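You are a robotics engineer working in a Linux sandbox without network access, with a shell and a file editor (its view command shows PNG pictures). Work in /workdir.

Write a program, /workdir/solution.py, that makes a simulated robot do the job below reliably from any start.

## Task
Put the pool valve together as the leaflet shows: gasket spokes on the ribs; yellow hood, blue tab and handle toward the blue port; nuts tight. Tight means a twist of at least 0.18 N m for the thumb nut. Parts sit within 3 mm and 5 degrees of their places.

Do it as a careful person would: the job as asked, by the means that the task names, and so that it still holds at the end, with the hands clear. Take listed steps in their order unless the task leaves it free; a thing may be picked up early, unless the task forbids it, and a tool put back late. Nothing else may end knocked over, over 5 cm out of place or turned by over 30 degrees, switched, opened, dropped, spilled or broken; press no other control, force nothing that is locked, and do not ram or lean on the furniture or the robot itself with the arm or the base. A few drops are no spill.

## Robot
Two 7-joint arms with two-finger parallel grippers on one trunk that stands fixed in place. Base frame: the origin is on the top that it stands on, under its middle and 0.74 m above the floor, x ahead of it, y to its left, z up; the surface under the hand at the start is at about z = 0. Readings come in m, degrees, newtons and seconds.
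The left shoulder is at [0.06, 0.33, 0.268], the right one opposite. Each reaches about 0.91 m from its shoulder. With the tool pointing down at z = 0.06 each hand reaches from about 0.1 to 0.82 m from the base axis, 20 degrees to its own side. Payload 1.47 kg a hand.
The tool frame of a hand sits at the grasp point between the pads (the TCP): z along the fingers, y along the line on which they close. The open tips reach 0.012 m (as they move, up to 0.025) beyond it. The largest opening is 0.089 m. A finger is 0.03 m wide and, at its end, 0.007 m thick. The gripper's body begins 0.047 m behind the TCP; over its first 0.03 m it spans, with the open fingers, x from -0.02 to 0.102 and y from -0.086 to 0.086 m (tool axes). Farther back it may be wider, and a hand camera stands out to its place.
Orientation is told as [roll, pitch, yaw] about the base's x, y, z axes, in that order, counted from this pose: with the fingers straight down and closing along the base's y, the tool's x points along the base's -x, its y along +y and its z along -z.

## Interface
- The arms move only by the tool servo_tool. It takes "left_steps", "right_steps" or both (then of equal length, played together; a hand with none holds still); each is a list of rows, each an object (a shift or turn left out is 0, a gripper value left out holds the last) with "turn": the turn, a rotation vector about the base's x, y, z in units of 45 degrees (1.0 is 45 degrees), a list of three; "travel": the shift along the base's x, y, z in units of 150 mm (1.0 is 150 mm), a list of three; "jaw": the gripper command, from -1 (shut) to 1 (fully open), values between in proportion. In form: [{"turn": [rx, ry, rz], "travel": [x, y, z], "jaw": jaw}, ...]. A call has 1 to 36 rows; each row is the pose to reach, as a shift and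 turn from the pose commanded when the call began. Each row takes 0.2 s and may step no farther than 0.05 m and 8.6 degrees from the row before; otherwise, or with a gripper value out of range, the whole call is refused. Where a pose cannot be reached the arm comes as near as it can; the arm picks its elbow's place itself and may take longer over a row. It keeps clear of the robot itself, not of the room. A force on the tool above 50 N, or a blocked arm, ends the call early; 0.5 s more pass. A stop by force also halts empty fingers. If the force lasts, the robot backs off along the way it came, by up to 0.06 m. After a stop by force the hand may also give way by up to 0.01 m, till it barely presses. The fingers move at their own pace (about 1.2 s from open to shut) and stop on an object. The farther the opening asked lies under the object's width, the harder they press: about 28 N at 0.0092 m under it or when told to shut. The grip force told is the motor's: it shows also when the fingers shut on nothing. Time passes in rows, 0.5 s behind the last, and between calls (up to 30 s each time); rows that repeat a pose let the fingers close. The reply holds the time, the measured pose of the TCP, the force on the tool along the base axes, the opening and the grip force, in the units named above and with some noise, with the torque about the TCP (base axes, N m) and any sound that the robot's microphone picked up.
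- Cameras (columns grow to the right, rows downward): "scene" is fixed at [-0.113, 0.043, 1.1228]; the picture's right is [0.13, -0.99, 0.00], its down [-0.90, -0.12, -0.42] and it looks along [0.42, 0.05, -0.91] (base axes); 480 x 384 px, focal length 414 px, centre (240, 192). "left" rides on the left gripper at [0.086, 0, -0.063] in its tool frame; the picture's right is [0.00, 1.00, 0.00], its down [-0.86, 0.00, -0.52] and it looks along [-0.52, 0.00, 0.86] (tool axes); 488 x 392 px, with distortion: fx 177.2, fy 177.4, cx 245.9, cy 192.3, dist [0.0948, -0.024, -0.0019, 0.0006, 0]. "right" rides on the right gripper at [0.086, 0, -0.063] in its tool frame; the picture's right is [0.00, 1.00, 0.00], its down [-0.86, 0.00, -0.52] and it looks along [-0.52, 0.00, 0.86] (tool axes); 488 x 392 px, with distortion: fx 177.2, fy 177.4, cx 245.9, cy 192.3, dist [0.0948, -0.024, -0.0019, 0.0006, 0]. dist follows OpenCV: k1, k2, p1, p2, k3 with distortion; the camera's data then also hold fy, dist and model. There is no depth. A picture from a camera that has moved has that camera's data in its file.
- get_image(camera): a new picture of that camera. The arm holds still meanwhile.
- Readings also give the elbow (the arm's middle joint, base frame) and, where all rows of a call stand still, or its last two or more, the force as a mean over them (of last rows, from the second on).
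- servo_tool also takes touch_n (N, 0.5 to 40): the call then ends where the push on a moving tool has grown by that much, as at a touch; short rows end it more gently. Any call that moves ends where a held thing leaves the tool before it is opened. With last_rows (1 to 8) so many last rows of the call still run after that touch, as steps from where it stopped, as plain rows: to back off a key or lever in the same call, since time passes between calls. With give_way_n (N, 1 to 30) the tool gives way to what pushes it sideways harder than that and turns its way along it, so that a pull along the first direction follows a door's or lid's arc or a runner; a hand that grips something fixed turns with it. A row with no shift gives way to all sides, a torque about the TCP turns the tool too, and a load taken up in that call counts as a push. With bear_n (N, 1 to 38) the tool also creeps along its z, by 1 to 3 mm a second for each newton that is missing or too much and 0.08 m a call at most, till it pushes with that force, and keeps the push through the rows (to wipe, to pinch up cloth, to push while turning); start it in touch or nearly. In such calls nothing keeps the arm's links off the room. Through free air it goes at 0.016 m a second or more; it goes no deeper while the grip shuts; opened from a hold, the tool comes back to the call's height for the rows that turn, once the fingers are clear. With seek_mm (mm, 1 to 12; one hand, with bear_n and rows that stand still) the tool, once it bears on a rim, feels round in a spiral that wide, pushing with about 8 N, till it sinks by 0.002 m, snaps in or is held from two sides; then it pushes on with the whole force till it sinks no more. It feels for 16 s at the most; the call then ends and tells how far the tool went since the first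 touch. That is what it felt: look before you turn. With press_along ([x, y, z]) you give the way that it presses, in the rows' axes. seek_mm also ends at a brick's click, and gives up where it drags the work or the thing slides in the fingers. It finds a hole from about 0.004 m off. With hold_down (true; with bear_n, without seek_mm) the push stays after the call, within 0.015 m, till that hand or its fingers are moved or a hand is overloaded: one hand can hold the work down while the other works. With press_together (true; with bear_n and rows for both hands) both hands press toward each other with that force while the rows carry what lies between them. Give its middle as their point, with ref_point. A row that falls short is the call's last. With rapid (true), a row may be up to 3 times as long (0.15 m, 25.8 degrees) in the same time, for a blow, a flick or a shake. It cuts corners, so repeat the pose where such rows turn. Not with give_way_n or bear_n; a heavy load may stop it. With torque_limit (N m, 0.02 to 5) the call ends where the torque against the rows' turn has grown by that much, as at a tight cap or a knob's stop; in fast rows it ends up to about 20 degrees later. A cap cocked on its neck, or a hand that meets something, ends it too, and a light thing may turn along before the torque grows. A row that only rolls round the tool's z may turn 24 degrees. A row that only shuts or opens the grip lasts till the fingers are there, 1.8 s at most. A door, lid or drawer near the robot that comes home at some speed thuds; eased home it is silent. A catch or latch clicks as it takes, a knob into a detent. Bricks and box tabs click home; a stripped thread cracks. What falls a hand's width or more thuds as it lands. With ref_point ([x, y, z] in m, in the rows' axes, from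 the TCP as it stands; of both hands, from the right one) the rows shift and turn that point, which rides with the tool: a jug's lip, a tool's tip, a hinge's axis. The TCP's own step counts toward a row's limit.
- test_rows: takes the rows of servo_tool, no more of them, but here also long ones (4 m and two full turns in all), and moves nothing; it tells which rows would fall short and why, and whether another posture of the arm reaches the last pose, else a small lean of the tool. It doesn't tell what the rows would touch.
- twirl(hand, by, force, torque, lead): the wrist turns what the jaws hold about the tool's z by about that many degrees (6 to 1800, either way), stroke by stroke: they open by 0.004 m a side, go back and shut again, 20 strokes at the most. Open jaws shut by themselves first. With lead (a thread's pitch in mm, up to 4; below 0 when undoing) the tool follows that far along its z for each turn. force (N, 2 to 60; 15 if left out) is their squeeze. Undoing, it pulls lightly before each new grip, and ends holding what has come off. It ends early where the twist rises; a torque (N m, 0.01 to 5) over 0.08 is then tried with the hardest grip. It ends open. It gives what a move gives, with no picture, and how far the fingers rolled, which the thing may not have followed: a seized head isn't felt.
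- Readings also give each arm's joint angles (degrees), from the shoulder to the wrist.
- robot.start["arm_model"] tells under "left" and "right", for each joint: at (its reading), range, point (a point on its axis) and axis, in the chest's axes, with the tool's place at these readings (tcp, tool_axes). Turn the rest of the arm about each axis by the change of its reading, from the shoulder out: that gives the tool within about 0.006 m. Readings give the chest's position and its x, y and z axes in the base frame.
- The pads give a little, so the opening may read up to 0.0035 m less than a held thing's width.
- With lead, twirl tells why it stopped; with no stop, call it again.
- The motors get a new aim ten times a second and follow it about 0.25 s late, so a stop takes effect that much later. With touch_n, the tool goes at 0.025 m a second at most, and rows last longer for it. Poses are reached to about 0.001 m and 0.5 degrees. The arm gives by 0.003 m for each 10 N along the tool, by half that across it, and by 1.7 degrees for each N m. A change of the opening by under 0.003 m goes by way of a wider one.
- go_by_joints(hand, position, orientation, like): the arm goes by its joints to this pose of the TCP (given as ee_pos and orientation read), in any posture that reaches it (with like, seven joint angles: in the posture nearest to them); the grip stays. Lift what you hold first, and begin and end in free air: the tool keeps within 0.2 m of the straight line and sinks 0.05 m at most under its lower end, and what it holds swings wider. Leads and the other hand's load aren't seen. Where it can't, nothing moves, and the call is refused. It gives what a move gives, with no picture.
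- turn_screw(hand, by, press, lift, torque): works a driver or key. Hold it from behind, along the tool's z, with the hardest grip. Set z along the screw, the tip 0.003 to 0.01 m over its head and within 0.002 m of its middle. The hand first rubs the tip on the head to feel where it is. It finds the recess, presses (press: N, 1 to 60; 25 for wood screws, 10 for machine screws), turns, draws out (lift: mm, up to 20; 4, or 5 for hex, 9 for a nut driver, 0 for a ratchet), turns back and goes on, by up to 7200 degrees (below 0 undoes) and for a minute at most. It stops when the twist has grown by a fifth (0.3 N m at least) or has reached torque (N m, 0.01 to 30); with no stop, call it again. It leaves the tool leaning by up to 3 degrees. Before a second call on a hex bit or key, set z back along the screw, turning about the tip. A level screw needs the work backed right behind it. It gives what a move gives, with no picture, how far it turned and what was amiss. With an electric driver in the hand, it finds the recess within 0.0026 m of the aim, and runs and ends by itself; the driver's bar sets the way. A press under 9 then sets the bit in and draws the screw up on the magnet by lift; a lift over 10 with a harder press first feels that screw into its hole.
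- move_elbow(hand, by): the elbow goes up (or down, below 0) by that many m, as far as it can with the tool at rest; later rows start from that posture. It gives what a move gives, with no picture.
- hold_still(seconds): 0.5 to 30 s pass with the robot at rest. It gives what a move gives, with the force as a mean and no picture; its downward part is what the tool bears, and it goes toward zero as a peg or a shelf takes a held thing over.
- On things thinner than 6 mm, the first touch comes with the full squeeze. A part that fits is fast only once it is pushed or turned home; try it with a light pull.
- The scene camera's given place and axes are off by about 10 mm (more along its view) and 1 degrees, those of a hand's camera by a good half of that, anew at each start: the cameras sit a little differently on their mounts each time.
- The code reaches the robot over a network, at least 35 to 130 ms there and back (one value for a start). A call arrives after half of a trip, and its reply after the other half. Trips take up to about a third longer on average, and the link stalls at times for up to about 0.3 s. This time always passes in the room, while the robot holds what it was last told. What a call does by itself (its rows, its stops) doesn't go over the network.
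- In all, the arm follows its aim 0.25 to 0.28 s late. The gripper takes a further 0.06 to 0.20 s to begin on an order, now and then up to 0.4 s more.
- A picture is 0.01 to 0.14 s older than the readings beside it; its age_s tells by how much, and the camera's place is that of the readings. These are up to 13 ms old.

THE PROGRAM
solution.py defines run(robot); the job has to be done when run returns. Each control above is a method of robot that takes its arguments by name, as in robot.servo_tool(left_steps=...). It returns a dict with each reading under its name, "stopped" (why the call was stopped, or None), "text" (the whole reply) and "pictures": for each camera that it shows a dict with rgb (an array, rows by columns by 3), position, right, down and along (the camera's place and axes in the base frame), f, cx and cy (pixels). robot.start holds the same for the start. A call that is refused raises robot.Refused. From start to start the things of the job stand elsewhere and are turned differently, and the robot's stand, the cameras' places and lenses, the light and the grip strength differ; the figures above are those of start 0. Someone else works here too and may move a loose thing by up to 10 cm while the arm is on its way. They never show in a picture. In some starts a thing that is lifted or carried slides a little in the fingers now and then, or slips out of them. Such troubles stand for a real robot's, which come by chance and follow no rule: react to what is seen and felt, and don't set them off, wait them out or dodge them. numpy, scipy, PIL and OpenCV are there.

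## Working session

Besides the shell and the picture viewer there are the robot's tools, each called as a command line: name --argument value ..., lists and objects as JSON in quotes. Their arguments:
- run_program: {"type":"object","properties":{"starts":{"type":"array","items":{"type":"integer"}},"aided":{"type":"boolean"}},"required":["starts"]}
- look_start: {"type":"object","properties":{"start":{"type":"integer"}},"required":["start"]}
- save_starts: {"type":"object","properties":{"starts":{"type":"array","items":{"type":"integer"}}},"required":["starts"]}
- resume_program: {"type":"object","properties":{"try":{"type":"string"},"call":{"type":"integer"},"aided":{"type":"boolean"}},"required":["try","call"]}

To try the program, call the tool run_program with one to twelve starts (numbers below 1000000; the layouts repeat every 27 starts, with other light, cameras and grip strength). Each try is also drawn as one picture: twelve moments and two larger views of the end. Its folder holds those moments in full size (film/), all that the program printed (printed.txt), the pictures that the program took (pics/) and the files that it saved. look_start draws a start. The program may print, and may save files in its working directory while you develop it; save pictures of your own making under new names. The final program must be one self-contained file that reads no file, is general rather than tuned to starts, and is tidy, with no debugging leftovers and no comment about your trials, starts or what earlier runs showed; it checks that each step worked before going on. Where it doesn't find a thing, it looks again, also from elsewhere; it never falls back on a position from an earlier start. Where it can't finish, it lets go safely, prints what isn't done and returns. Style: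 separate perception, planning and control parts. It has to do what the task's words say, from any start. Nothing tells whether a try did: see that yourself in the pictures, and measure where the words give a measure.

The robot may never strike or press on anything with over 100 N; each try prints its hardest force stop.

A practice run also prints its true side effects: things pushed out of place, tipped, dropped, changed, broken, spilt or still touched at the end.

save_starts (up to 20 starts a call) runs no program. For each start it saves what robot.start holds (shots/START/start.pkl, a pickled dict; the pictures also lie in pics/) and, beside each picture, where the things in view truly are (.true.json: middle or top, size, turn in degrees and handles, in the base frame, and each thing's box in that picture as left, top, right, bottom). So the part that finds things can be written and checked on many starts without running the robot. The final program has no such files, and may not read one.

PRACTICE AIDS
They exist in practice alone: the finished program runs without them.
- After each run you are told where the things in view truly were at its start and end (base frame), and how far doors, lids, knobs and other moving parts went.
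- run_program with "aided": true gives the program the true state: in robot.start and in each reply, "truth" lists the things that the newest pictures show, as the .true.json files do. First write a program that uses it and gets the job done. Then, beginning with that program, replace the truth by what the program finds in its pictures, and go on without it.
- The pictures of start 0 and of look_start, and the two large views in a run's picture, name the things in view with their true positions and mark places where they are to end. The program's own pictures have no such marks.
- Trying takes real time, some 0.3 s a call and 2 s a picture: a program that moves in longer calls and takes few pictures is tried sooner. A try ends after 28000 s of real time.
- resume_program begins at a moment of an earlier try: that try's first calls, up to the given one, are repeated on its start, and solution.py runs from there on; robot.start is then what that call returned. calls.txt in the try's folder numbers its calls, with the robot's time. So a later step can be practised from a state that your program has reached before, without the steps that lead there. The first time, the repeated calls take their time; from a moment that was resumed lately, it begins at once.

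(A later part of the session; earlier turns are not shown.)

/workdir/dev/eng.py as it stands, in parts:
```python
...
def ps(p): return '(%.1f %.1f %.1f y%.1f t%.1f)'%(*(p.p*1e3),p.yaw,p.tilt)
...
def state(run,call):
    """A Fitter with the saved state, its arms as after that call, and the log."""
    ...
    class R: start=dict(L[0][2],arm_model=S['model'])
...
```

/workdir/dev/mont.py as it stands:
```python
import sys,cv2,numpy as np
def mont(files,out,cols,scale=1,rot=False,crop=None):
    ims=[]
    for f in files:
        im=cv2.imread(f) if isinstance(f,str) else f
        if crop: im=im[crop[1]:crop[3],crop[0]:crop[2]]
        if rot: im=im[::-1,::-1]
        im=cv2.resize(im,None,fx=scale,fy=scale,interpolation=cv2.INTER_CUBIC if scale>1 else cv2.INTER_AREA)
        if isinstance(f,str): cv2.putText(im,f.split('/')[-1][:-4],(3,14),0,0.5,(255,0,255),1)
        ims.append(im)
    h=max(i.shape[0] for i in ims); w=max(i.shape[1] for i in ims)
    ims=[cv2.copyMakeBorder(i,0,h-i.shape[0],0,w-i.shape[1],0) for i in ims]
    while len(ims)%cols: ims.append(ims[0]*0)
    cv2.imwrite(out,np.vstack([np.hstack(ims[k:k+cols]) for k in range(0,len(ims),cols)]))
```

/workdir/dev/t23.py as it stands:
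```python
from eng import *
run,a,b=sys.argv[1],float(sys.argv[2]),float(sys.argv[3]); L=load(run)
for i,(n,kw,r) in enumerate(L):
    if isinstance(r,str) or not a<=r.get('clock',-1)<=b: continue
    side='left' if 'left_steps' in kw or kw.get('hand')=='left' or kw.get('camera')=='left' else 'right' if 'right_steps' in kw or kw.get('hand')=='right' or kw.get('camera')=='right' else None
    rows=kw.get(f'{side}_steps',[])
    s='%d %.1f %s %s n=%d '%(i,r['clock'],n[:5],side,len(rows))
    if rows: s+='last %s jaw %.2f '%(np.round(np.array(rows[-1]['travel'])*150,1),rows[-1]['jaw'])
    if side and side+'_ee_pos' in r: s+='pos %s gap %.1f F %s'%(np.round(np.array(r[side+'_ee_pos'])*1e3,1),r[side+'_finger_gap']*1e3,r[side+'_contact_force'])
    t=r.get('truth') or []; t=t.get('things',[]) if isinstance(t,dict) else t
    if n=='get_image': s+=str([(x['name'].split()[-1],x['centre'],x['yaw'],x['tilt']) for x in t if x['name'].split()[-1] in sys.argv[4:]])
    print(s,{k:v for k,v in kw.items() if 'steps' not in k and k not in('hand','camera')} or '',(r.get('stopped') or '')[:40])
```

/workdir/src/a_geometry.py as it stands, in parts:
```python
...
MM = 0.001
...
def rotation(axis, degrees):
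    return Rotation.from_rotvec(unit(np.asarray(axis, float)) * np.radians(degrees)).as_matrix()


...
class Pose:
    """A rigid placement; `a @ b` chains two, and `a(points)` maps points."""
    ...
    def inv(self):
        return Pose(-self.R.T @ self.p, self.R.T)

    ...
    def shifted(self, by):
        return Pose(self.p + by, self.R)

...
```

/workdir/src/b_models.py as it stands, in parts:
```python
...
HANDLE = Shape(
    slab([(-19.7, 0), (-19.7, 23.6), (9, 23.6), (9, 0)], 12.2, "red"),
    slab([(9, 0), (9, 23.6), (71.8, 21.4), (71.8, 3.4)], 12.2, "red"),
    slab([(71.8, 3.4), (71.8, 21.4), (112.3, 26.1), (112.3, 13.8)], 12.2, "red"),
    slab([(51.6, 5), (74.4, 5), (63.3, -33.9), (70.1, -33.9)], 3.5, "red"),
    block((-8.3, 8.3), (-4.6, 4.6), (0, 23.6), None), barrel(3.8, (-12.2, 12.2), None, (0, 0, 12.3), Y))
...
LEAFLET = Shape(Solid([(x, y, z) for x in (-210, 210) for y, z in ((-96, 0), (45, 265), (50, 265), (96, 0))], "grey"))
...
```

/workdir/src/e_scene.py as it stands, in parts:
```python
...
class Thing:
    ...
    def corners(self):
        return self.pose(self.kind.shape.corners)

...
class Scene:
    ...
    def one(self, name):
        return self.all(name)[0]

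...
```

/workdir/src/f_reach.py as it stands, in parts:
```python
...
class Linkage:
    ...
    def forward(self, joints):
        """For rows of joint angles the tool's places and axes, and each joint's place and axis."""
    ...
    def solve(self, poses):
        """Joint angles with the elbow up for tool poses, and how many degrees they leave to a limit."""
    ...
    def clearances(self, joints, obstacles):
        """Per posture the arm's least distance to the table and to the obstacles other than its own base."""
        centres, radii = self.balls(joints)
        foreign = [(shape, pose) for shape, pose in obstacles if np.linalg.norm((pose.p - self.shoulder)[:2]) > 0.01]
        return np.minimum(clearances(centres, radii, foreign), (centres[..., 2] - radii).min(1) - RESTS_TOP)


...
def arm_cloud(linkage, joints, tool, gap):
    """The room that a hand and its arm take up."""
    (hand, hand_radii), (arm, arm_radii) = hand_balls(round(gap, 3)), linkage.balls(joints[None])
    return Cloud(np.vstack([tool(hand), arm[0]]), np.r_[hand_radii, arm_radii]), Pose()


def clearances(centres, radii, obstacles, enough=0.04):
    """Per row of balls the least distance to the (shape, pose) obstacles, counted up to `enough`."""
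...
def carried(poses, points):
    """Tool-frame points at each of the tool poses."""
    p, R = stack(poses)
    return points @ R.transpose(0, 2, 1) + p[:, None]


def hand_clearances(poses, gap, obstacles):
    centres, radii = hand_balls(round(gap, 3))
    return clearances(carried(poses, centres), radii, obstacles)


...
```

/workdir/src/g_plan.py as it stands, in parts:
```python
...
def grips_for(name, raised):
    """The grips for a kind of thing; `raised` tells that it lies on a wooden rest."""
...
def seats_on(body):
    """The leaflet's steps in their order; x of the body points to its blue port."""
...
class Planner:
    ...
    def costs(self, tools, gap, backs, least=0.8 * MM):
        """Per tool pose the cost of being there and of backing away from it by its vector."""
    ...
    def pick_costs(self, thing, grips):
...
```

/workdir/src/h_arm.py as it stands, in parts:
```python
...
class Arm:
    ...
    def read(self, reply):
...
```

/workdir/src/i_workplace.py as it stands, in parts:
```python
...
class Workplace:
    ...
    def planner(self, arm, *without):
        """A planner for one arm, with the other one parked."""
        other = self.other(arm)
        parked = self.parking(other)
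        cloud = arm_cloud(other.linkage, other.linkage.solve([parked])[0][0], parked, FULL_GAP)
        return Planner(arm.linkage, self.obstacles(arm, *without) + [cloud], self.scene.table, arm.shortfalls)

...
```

```bash
cd /workdir/dev; export OPENBLAS_NUM_THREADS=1; cat > t53.py <<'E'
from eng import *
F,L=state('026_start58',347); l,r=F.arms
def gap(a,b):
    A,_=arm_cloud(a.linkage,a.joints,a.tool,a.gap); B,_=arm_cloud(b.linkage,b.joints,b.tool,b.gap)
    D=np.linalg.norm(A.centres[:,None]-B.centres,axis=2)-A.radii[:,None]-B.radii
    i,j=np.unravel_index(D.argmin(),D.shape); return np.round(D.min()*1e3),i-len(A.radii),j-len(B.radii),A.centres[i]*1e3,B.centres[j]*1e3
for n in (242,243,244,348,349,350,351,352,512,513):
    for a in F.arms: a.read(L[n][2])
    print(n,L[n][0],ps(l.tool),ps(r.tool),gap(l,r))
for a in F.arms: a.read(L[513][2])
print(l.joints,r.joints); print(l.linkage.forward(l.joints[None])[2][0]*1e3); print(r.linkage.forward(r.joints[None])[2][0]*1e3)
E
python3 t53.py; python3 t23.py 026_start58 860 895 handle leaflet; ls ../runs/026_start58/film
```

```text
242 servo_tool (322.2 -189.7 89.6 y-60.0 t172.3) (452.4 -248.0 299.7 y12.0 t175.2) (np.float64(48.0), np.int64(-6), np.int64(-115), array([ 319.01, -179.47,  291.33]), array([ 427.3 , -200.17,  294.35]))
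243 servo_tool (322.9 -189.9 216.2 y-60.0 t172.3) (452.4 -248.0 299.7 y12.0 t175.2) (np.float64(12.0), np.int64(-6), np.int64(-6), array([ 319.89, -179.57,  417.35]), array([ 399.38, -259.51,  493.94]))
244 servo_tool (323.3 -189.9 215.7 y-59.9 t172.3) (452.4 -248.0 299.7 y12.0 t175.2) (np.float64(12.0), np.int64(-6), np.int64(-6), array([ 319.89, -179.57,  417.35]), array([ 399.38, -259.51,  493.94]))
348 servo_tool (398.5 -130.3 124.0 y-83.5 t179.7) (451.0 -246.8 298.8 y12.1 t174.8) (np.float64(15.0), np.int64(-11), np.int64(-71), array([ 397.95, -131.  ,  304.  ]), array([ 432.02, -179.19,  346.95]))
349 servo_tool (397.7 -131.0 123.6 y-83.3 t179.8) (451.0 -246.6 298.8 y12.1 t174.8) (np.float64(15.0), np.int64(-11), np.int64(-71), array([ 397.11, -131.39,  303.6 ]), array([ 432.02, -178.99,  346.95]))
350 servo_tool (397.8 -131.0 123.7 y-83.3 t179.8) (451.0 -246.6 298.8 y12.1 t174.8) (np.float64(15.0), np.int64(-11), np.int64(-71), array([ 397.21, -131.39,  303.7 ]), array([ 432.02, -178.99,  346.95]))
351 servo_tool (397.5 -130.4 199.8 y-83.3 t179.7) (451.0 -246.6 298.8 y12.1 t174.8) (np.float64(2.0), np.int64(-12), np.int64(-71), array([ 396.78, -130.74,  344.8 ]), array([ 432.02, -178.99,  346.95]))
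352 servo_tool (410.5 -96.8 317.2 y-83.4 t175.7) (460.7 -237.8 305.5 y10.5 t178.2) (np.float64(-0.0), np.int64(-10), np.int64(-70), array([ 416.23, -184.83,  379.16]), array([ 449.64, -185.48,  369.29]))
512 servo_tool (365.8 585.3 301.2 y39.9 t175.0) (221.0 233.0 215.2 y-9.5 t146.1) (np.float64(171.0), np.int64(-1), np.int64(-11), array([ 18.56, 302.94, 561.51]), array([164.79, 149.78, 364.58]))
513 servo_tool (365.9 585.1 301.2 y39.9 t175.0) (220.9 232.8 213.2 y-9.5 t146.2) (np.float64(172.0), np.int64(-1), np.int64(-11), array([ 18.56, 302.94, 561.51]), array([164.69, 149.85, 362.73]))
[-36.2 -19.7  -3.1 125.9  -1.3  68.8   1.2] [ 36.7   8.7  39.  122.8 -42.5  23.  114.6]
[[ 60.1  329.8  268.  ]
 [ 60.1  329.8  268.  ]
 [-19.58 271.47 543.88]
 [ 18.56 302.94 561.51]
 [290.79 523.73 540.26]
 [290.79 523.73 540.26]
 [356.16 576.68 450.21]]
[[  60.1  -330.2   268.  ]
 [  60.1  -330.2   268.  ]
 [  95.58 -303.72  557.63]
 [ 108.18 -253.14  551.54]
 [ 172.69   53.87  393.69]
 [ 172.69   53.87  393.69]
 [ 173.45  164.01  338.41]]
423 862.9 servo left n=22 last [ 0.  -0.7 31.3] jaw 1.00 pos [475.3 269.4 139.2] gap 88.6 F [-0.1, -0.1, -0.9]  
424 866.6 servo left n=15 last [  0.   -0.4 -40. ] jaw 1.00 pos [476.1 268.8  98.5] gap 88.6 F [1.0, 0.8, 0.7]  
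425 867.7 hold_ None n=0  {'seconds': 0.5} 
427 870.0 servo left n=6 last [ 0.4 -0.7 -9. ] jaw -0.21 pos [475.  267.6  90.1] gap 35.6 F [0.2, -0.1, -0.4]  
428 872.6 servo left n=2 last [  1.2   0.5 -48.3] jaw -0.21 pos [475.6 268.   39.6] gap 35.6 F [0.2, 0.3, 0.2] {'touch_n': 4} 
429 873.4 servo left n=1 last [0.6 0.1 2.2] jaw -0.21 pos [477.4 268.1  43.7] gap 35.6 F [0.4, -0.5, 0.0]  
430 874.2 servo left n=1 last [-1.2 -0.  -1.9] jaw -0.21 pos [475.5 268.   41.2] gap 35.6 F [0.6, 0.0, 0.7]  
431 875.1 servo left n=1 last [0.7 0.1 0.6] jaw -0.21 pos [476.5 268.7  42.3] gap 35.6 F [0.7, -0.8, 0.6]  
432 875.9 servo left n=1 last [-0.3 -0.6 -0.5] jaw -0.21 pos [475.5 267.9  40.9] gap 35.6 F [0.3, 0.6, -0.2]  
433 877.0 servo left n=1 last [  0.8   0.2 -11.1] jaw -0.21 pos [477.1 268.4  29.3] gap 35.6 F [-0.2, -0.9, 0.2] {'touch_n': 4} 
434 878.4 servo left n=1 last [0. 0. 0.] jaw -1.00 pos [476.7 268.3  29.4] gap 17.7 F [-0.2, -0.2, -0.3]  
435 880.0 servo left n=5 last [ 0.   0.  57.9] jaw -1.00 pos [477.2 268.7  88.4] gap 17.7 F [-0.8, -0.2, -0.6]  
436 884.0 servo left n=13 last [ -10.9 -348.8   65.3] jaw -1.00 pos [465.8 -80.2 154.5] gap 17.7 F [-0.3, -0.6, -0.2]  
437 885.1 hold_ None n=0  {'seconds': 0.5} 
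439 890.2 servo right n=21 last [-46.3  73.1 -81.9] jaw 1.00 pos [ 405.4 -174.3  216.9] gap 88.6 F [0.2, 0.9, 1.3]  
440 891.2 servo right n=2 last [-0.4  5.2 -6. ] jaw 1.00 pos [ 405.5 -168.9  212.1] gap 88.6 F [-0.3, -0.1, 0.3]  
441 892.3 hold_ None n=0  {'seconds': 0.5} 
443 893.6 hold_ None n=0  {'seconds': 0.5} 
00_0s.png
01_40s.png
02_83s.png
03_122s.png
04_175s.png
05_245s.png
06_341s.png
07_473s.png
08_651s.png
09_766s.png
10_897s.png
11_1031s.png
```

View /workdir/runs/026_start58/film.png

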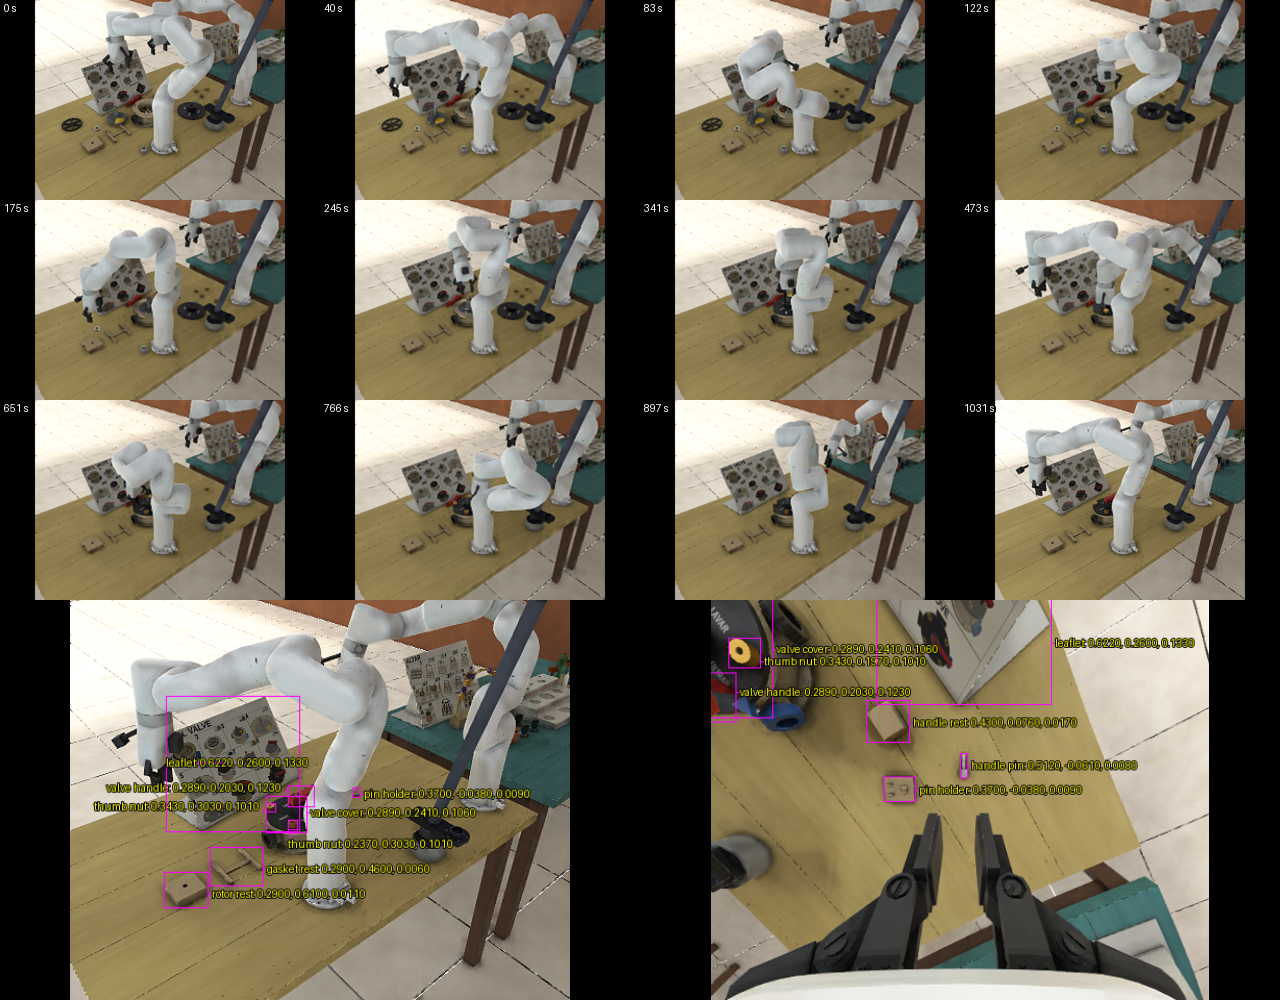

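```bash
cd /workdir/dev; export OPENBLAS_NUM_THREADS=1; cat > t54.py <<'E'
from eng import *
F,L=state('026_start58',499); sc=F.scene; seats=seats_on(sc.one('body').pose); seat=seats[-1]; pin=sc.one('pin')
for raised in (True,False):
  G=grips_for('pin',raised)
  for a in F.arms:
    P=F.place.planner(a,pin); pc=P.pick_costs(pin,G)
    for g,c in zip(G,pc):
        if abs((pin.pose@g.tool).tilt-180)>60: continue
        tools=[goal@g.tool for goal in seat.goals]; cs=P.costs(tools,g.opening,seat.back,-MM)
        print(raised,a.side,'lean %.0f'%(180-(pin.pose@g.tool).tilt),'cam',np.round(g.tool.R[2,0],1),'pick %.1f'%c,' '.join('%.0f:%.1f'%(np.sign(t.R[1,2])*(180-t.tilt),x) for t,x in zip(tools,cs) if np.isfinite(x)))
# leaflet
F,L=state('026_start58',408); sc=F.scene; print(ps(sc.one('leaflet').pose),sc.one('leaflet').middle)
l=F.arms[0]; l.read(L[435][2]); o=l.tool; rows=L[436][1]['left_steps']; h=sc.one('handle'); h.pose=Pose((0.4905,0.1727,0.0123),h.pose.R); l.read(L[434][2]); rel=l.tool.inv@h.pose
lf=sc.one('leaflet'); true=Pose(R=rotation(Z,-84)); true=true.shifted(np.array([.606,.254,0])-true(LEAFLET.middle)*(1,1,0))
for r in rows:
    t=Pose(o.p+np.array(r['travel'])*0.15,Rotation.from_rotvec(np.array(r['turn'])*45,degrees=True).as_matrix()@o.R)
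    j=l.linkage.solve([t])[0]
    print(ps(t),[ (np.round(hand_clearances([t],0.018,[(LEAFLET,p)])*1e3),np.round(clearances(carried([t@rel],HANDLE.corners),0.0,[(LEAFLET,p)])*1e3),np.round(clearances(carried([t@rel],HANDLE.corners[::3]),0.0,[(LEAFLET,p)])*1e3),np.round(l.linkage.clearances(j,[(LEAFLET,p)])*1e3)) for p in (lf.pose,true)])
E
python3 t54.py
```

```text
True left lean 17 cam -1.0 pick 5.7 23:2.9 35:2.4 48:2.5
True left lean 17 cam 1.0 pick 5.7 23:2.8 35:2.4 48:2.5
True right lean 17 cam -1.0 pick 5.4 35:3.6 48:3.5
True right lean 17 cam 1.0 pick 5.4 23:3.8 35:2.7 48:3.0
False left lean 17 cam -1.0 pick 5.7 23:2.9 35:2.4 48:2.5
False left lean 17 cam 1.0 pick 5.7 23:2.8 35:2.4 48:2.5
False left lean 1 cam -1.0 pick 4.7 -0:1.8 15:2.0 30:2.4
False left lean 1 cam 1.0 pick 3.9 -30:3.4 -15:2.6 -0:1.7 15:1.9 30:2.3
False right lean 17 cam -1.0 pick 5.4 35:3.6 48:3.5
False right lean 17 cam 1.0 pick 5.4 23:3.8 35:2.7 48:3.0
False right lean 1 cam -1.0 pick 4.1 15:3.0 30:3.2
False right lean 1 cam 1.0 pick 4.0 -0:2.5 15:2.0 30:1.9
(603.4 254.0 0.7 y-84.7 t0.2) [0.6  0.25 0.13]
(481.3 253.1 90.6 y104.9 t178.1) [(array([37.]), array([30.]), array([40.]), array([40.])), (array([39.]), array([34.]), array([40.]), array([40.]))]
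(488.7 221.9 95.1 y98.1 t173.7) [(array([36.]), array([40.]), array([40.]), array([40.])), (array([39.]), array([40.]), array([40.]), array([40.]))]
(495.3 190.9 99.7 y91.1 t169.3) [(array([33.]), array([37.]), array([40.]), array([40.])), (array([36.]), array([40.]), array([40.]), array([40.]))]
(500.7 160.1 104.4 y83.9 t165.0) [(array([32.]), array([35.]), array([40.]), array([40.])), (array([35.]), array([38.]), array([40.]), array([40.]))]
(504.9 129.7 109.3 y76.4 t160.7) [(array([32.]), array([34.]), array([40.]), array([40.])), (array([35.]), array([38.]), array([40.]), array([40.]))]
(507.7 99.7 114.3 y68.6 t156.5) [(array([33.]), array([35.]), array([40.]), array([40.])), (array([37.]), array([39.]), array([40.]), array([40.]))]
(508.8 70.2 119.5 y60.8 t152.5) [(array([30.]), array([38.]), array([40.]), array([40.])), (array([33.]), array([40.]), array([40.]), array([40.]))]
(508.0 41.3 125.0 y53.1 t148.6) [(array([28.]), array([40.]), array([40.]), array([40.])), (array([32.]), array([40.]), array([40.]), array([40.]))]
(504.8 12.9 130.7 y45.8 t144.9) [(array([31.]), array([40.]), array([40.]), array([40.])), (array([34.]), array([40.]), array([40.]), array([40.]))]
(498.9 -14.7 136.8 y39.0 t141.5) [(array([37.]), array([40.]), array([40.]), array([40.])), (array([40.]), array([40.]), array([40.]), array([40.]))]
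(489.3 -41.6 143.2 y32.9 t138.5) [(array([40.]), array([40.]), array([40.]), array([40.])), (array([40.]), array([40.]), array([40.]), array([40.]))]
(475.2 -67.6 150.1 y27.4 t136.0) [(array([40.]), array([40.]), array([40.]), array([40.])), (array([40.]), array([40.]), array([40.]), array([40.]))]
(466.3 -80.1 153.7 y24.7 t135.0) [(array([40.]), array([40.]), array([40.]), array([40.])), (array([40.]), array([40.]), array([40.]), array([40.]))]
```

```bash
cd /workdir; ls; wc -l src/*.py; cat src/f_reach.py
```

```text
dev
pics
runs
shots
solution.py
src
start0
   220 src/a_geometry.py
   126 src/b_models.py
   210 src/c_view.py
   237 src/d_search.py
   143 src/e_scene.py
   186 src/f_reach.py
   328 src/g_plan.py
   133 src/h_arm.py
   226 src/i_workplace.py
   329 src/j_job.py
  2138 total

# ======================================================================================
# Planning: where the arms can go, and by which way
# ======================================================================================


def stack(poses):
    return np.array([pose.p for pose in poses]), np.array([pose.R for pose in poses])


def facing(place, yaw, pitch=0.0):
    """A tool pose with the camera looking toward `yaw`; a positive pitch makes it look more steeply down."""
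    return Pose(place, rotation(Z, yaw) @ rotation(Y, pitch) @ DOWN)


def aimed_at(target, distance, yaw, pitch=0.0):
    """The tool pose that has a target in the middle of the picture."""
    tool = facing((0, 0, 0), yaw, pitch)
    return tool.shifted(target - (tool @ CAMERA)(distance * Z))


def drawn_back(tool, by):
    return tool.shifted(-by * tool.R[:, 2])


class Linkage:
    """The joints of one arm."""

    def __init__(self, model, chest):
        self.zero, self.range = np.array(model["at"]), np.array(model["range"])
        self.points, self.axes = chest(model["point"]), unit(np.array(model["axis"]) @ chest.R.T)
        self.tool, self.shoulder = chest @ Pose(model["tcp"], np.array(model["tool_axes"]).T), self.points[0]

    def forward(self, joints):
        """For rows of joint angles the tool's places and axes, and each joint's place and axis."""
        turns = np.radians(joints - self.zero)[..., None] * self.axes
        turns = Rotation.from_rotvec(turns.reshape(-1, 3)).as_matrix().reshape(-1, 7, 3, 3)
        R, p, points, axes = np.tile(np.eye(3), (len(turns), 1, 1)), 0, [], []
        for i in range(7):
            points.append(R @ self.points[i] + p)
            axes.append(R @ self.axes[i])
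            R = R @ turns[:, i]
            p = points[-1] - R @ self.points[i]
        return R @ self.tool.p + p, R @ self.tool.R, np.stack(points, 1), np.stack(axes, 1)

    def solve(self, poses):
        """Joint angles with the elbow up for tool poses, and how many degrees they leave to a limit."""
        p, R = stack(poses)
        out = p - 0.2 * R[:, :, 2] - self.shoulder
        heading = np.degrees(np.arctan2(out[:, 1], out[:, 0]))
        joints = np.tile([0.0, 0, 0, 110, 0, 70, 0], (len(p), 1))
        joints[:, 0] = heading * np.sign(self.axes[0, 2])
        _, near, _, axes = self.forward(joints)
        joints[:, 6] = np.einsum("ni,ni->n", Rotation.from_matrix(R @ near.transpose(0, 2, 1)).as_rotvec(True), axes[:, 6])
        for _ in range(40):
            at, near, points, axes = self.forward(joints)
            error = np.c_[p - at, 0.2 * Rotation.from_matrix(R @ near.transpose(0, 2, 1)).as_rotvec()]
            jacobian = np.concatenate([np.cross(axes, at[:, None] - points), 0.2 * axes], 2)
            upright_elbow = -0.3 * np.radians(joints) * (0, 0, 1, 0, 0.2, 0, 0)
            rest = error - np.einsum("nji,nj->ni", jacobian, upright_elbow)
            gram = jacobian.transpose(0, 2, 1) @ jacobian + 1e-5 * np.eye(6)
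            step = np.degrees(upright_elbow + (jacobian @ np.linalg.solve(gram, rest[..., None]))[..., 0])
            joints = joints + step * 20 / np.maximum(np.abs(step).max(1, keepdims=True), 20)
            joints[:, 6] = wrap(joints[:, 6])
            joints[:, :6] = np.clip(joints[:, :6], *self.range[:6].T)
            if np.abs(step).max() < 0.1:
                break
        room = np.minimum(joints - self.range[:, 0], self.range[:, 1] - joints).min(1)
        return joints, np.where(np.linalg.norm(error, axis=1) < MM, room, -1)

    def posture_gap(self, first, second):
        """How unlike two postures at one tool pose are; above 1 the elbow or the wrist is wound otherwise."""
        elbows = self.forward(np.array([first, second]))[2][:, 3]
        return max(np.linalg.norm(elbows[0] - elbows[1]) / 0.1, np.abs(first - second)[4:].max() / 45)

    def balls(self, joints):
        """Centres and radii of balls that cover the wrist, the forearm and the elbow."""
        points = self.forward(joints)[2]
        elbow, wrist, flange = points[:, 3], points[:, 5], points[:, 6]
        centres = [flange, (flange + wrist) / 2] + [wrist + share * (elbow - wrist) for share in (0, 0.25, 0.5, 0.75, 1)]
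        return np.stack(centres, 1), np.array([45, 62, 55, 55, 55, 60, 70]) * MM

    def clearances(self, joints, obstacles):
        """Per posture the arm's least distance to the table and to the obstacles other than its own base."""
        centres, radii = self.balls(joints)
        foreign = [(shape, pose) for shape, pose in obstacles if np.linalg.norm((pose.p - self.shoulder)[:2]) > 0.01]
        return np.minimum(clearances(centres, radii, foreign), (centres[..., 2] - radii).min(1) - RESTS_TOP)


@lru_cache(maxsize=None)
def hand_balls(gap):
    """Centres in the tool frame and radii of balls that cover the gripper and its camera."""
    inner, tip, balls = gap / 2 / MM, tip_reach(gap) / MM, []
    for s in (-1, 1):
        balls += [(x, s * (inner + y), tip - z, 0) for x in (-15, -7.5, 0, 7.5, 15) for y in (0, 7.5) for z in (0, 8, 20, 34)]
        balls += [(x, s * (inner + 12.5), tip - z, 0) for x in (-9, 0, 9) for z in (9, 24)]
        balls += [(x, s * (inner + 11), tip - 46, 8) for x in (-8, 8)]
        balls += [(0, s * (inner + 19), tip - 53, 10), (0, s * (inner + 26), tip - 61, 10), (0, s * (inner / 2 + 30), -65, 14)]
    balls += [(0, y, -69, 22) for y in (-30, -15, 0, 15, 30)] + [(0, 0, z, 48) for z in (-110, -145, -180)]
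    balls += [(86, 0, -65, 21), (65, 0, -92, 14), (-35, 0, -100, 26)]
    balls = np.array(balls) * MM
    return balls[:, :3], balls[:, 3]


class Cloud:
    """An obstacle made of balls."""

    def __init__(self, centres, radii):
        self.centres, self.radii = centres, radii
        self.corners = np.vstack([centres - radii[:, None], centres + radii[:, None]])

    def distance(self, points):
        return (np.linalg.norm(points[:, None] - self.centres, axis=2) - self.radii).min(1)


def arm_cloud(linkage, joints, tool, gap):
    """The room that a hand and its arm take up."""
    (hand, hand_radii), (arm, arm_radii) = hand_balls(round(gap, 3)), linkage.balls(joints[None])
    return Cloud(np.vstack([tool(hand), arm[0]]), np.r_[hand_radii, arm_radii]), Pose()


def clearances(centres, radii, obstacles, enough=0.04):
    """Per row of balls the least distance to the (shape, pose) obstacles, counted up to `enough`."""
    result = np.full(centres.shape[:2], enough)
    radii = np.broadcast_to(radii, result.shape)
    for shape, pose in obstacles:
        local = pose.inv(centres)
        box = np.maximum(local - shape.corners.max(0), shape.corners.min(0) - local).max(2)
        near = box - radii < enough
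        if near.any():
            distance = np.maximum(shape.distance(local[near]), box[near])
            result[near] = np.minimum(result[near], distance - radii[near])
    return result.min(1)


def carried(poses, points):
    """Tool-frame points at each of the tool poses."""
    p, R = stack(poses)
    return points @ R.transpose(0, 2, 1) + p[:, None]


def hand_clearances(poses, gap, obstacles):
    centres, radii = hand_balls(round(gap, 3))
    return clearances(carried(poses, centres), radii, obstacles)


def hand_heights(poses, gap):
    centres, radii = hand_balls(round(gap, 3))
    return (carried(poses, centres)[..., 2] - radii).min(1)


def strains(linkage, poses, obstacles):
    """Per tool pose a cost that grows toward the arm's limits, and is infinite where the arm cannot be."""
    joints, room = linkage.solve(poses)
    free = linkage.clearances(joints, obstacles)
    cost = ramp(room, 45, 5) + ramp(room, 8, 1) + ramp(free, 0.04, 0.01) + 0.5 * ramp(joints[:, 3], 70, 30)
    return np.where((room > 1) & (free > 0.01), cost + 0.001 * np.abs(joints[:, 6]), np.inf)


def swing(linkage, start, goal, gap, load, obstacles, floor):
    """A way between two tool poses: up, round by the joints as low over the floor as is safe, and down.

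    `load` holds tool-frame points of what is carried. Gives the poses on the way and the
    joint angles at the two ends of the swing, or None if there is no safe way.
    """
    centres, radii = hand_balls(round(gap, 3))
    centres, radii = np.vstack([centres, load]), np.r_[radii, np.zeros(len(load))]
    shares, best = np.linspace(0, 1, 25), (-np.inf, None)
    for height in np.arange(min(start.p[2], goal.p[2]), max(start.p[2], goal.p[2], 0.42) + 0.01, 0.02):
        ends = [pose.shifted(Z * max(0, height - pose.p[2])) for pose in (start, goal)]
        joints, room = linkage.solve(ends)
        between = joints[0] + shares[:, None] * (joints[1] - joints[0])
        p, R = linkage.forward(between)[:2]
        p[:, 2] = ends[0].p[2] + shares * (ends[1].p[2] - ends[0].p[2])
        way = [ends[0]] + [Pose(*pose) for pose in zip(p[1:-1], R[1:-1])] + [ends[1]]
        points = carried(way, centres)
        free = np.minimum.reduce([clearances(points, radii, obstacles), linkage.clearances(between, obstacles),
                                  (points[..., 2] - radii).min(1) - floor])
        from_ends = np.linalg.norm(points - points[[0, -1], None], axis=3).max(2)
        wanted = np.minimum(0.025, (free[[0, -1], None] - 0.002 + 0.1 * from_ends).min(0))
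        spare = (free - wanted).min()
        if spare > best[0] and room[1] >= 0 and free[-1] > 0 and (free > np.minimum(wanted, 0.006) - 0.002).all():
            best = spare, (way + [goal], joints)
            if spare >= 0:
                break
    return best[1]
```

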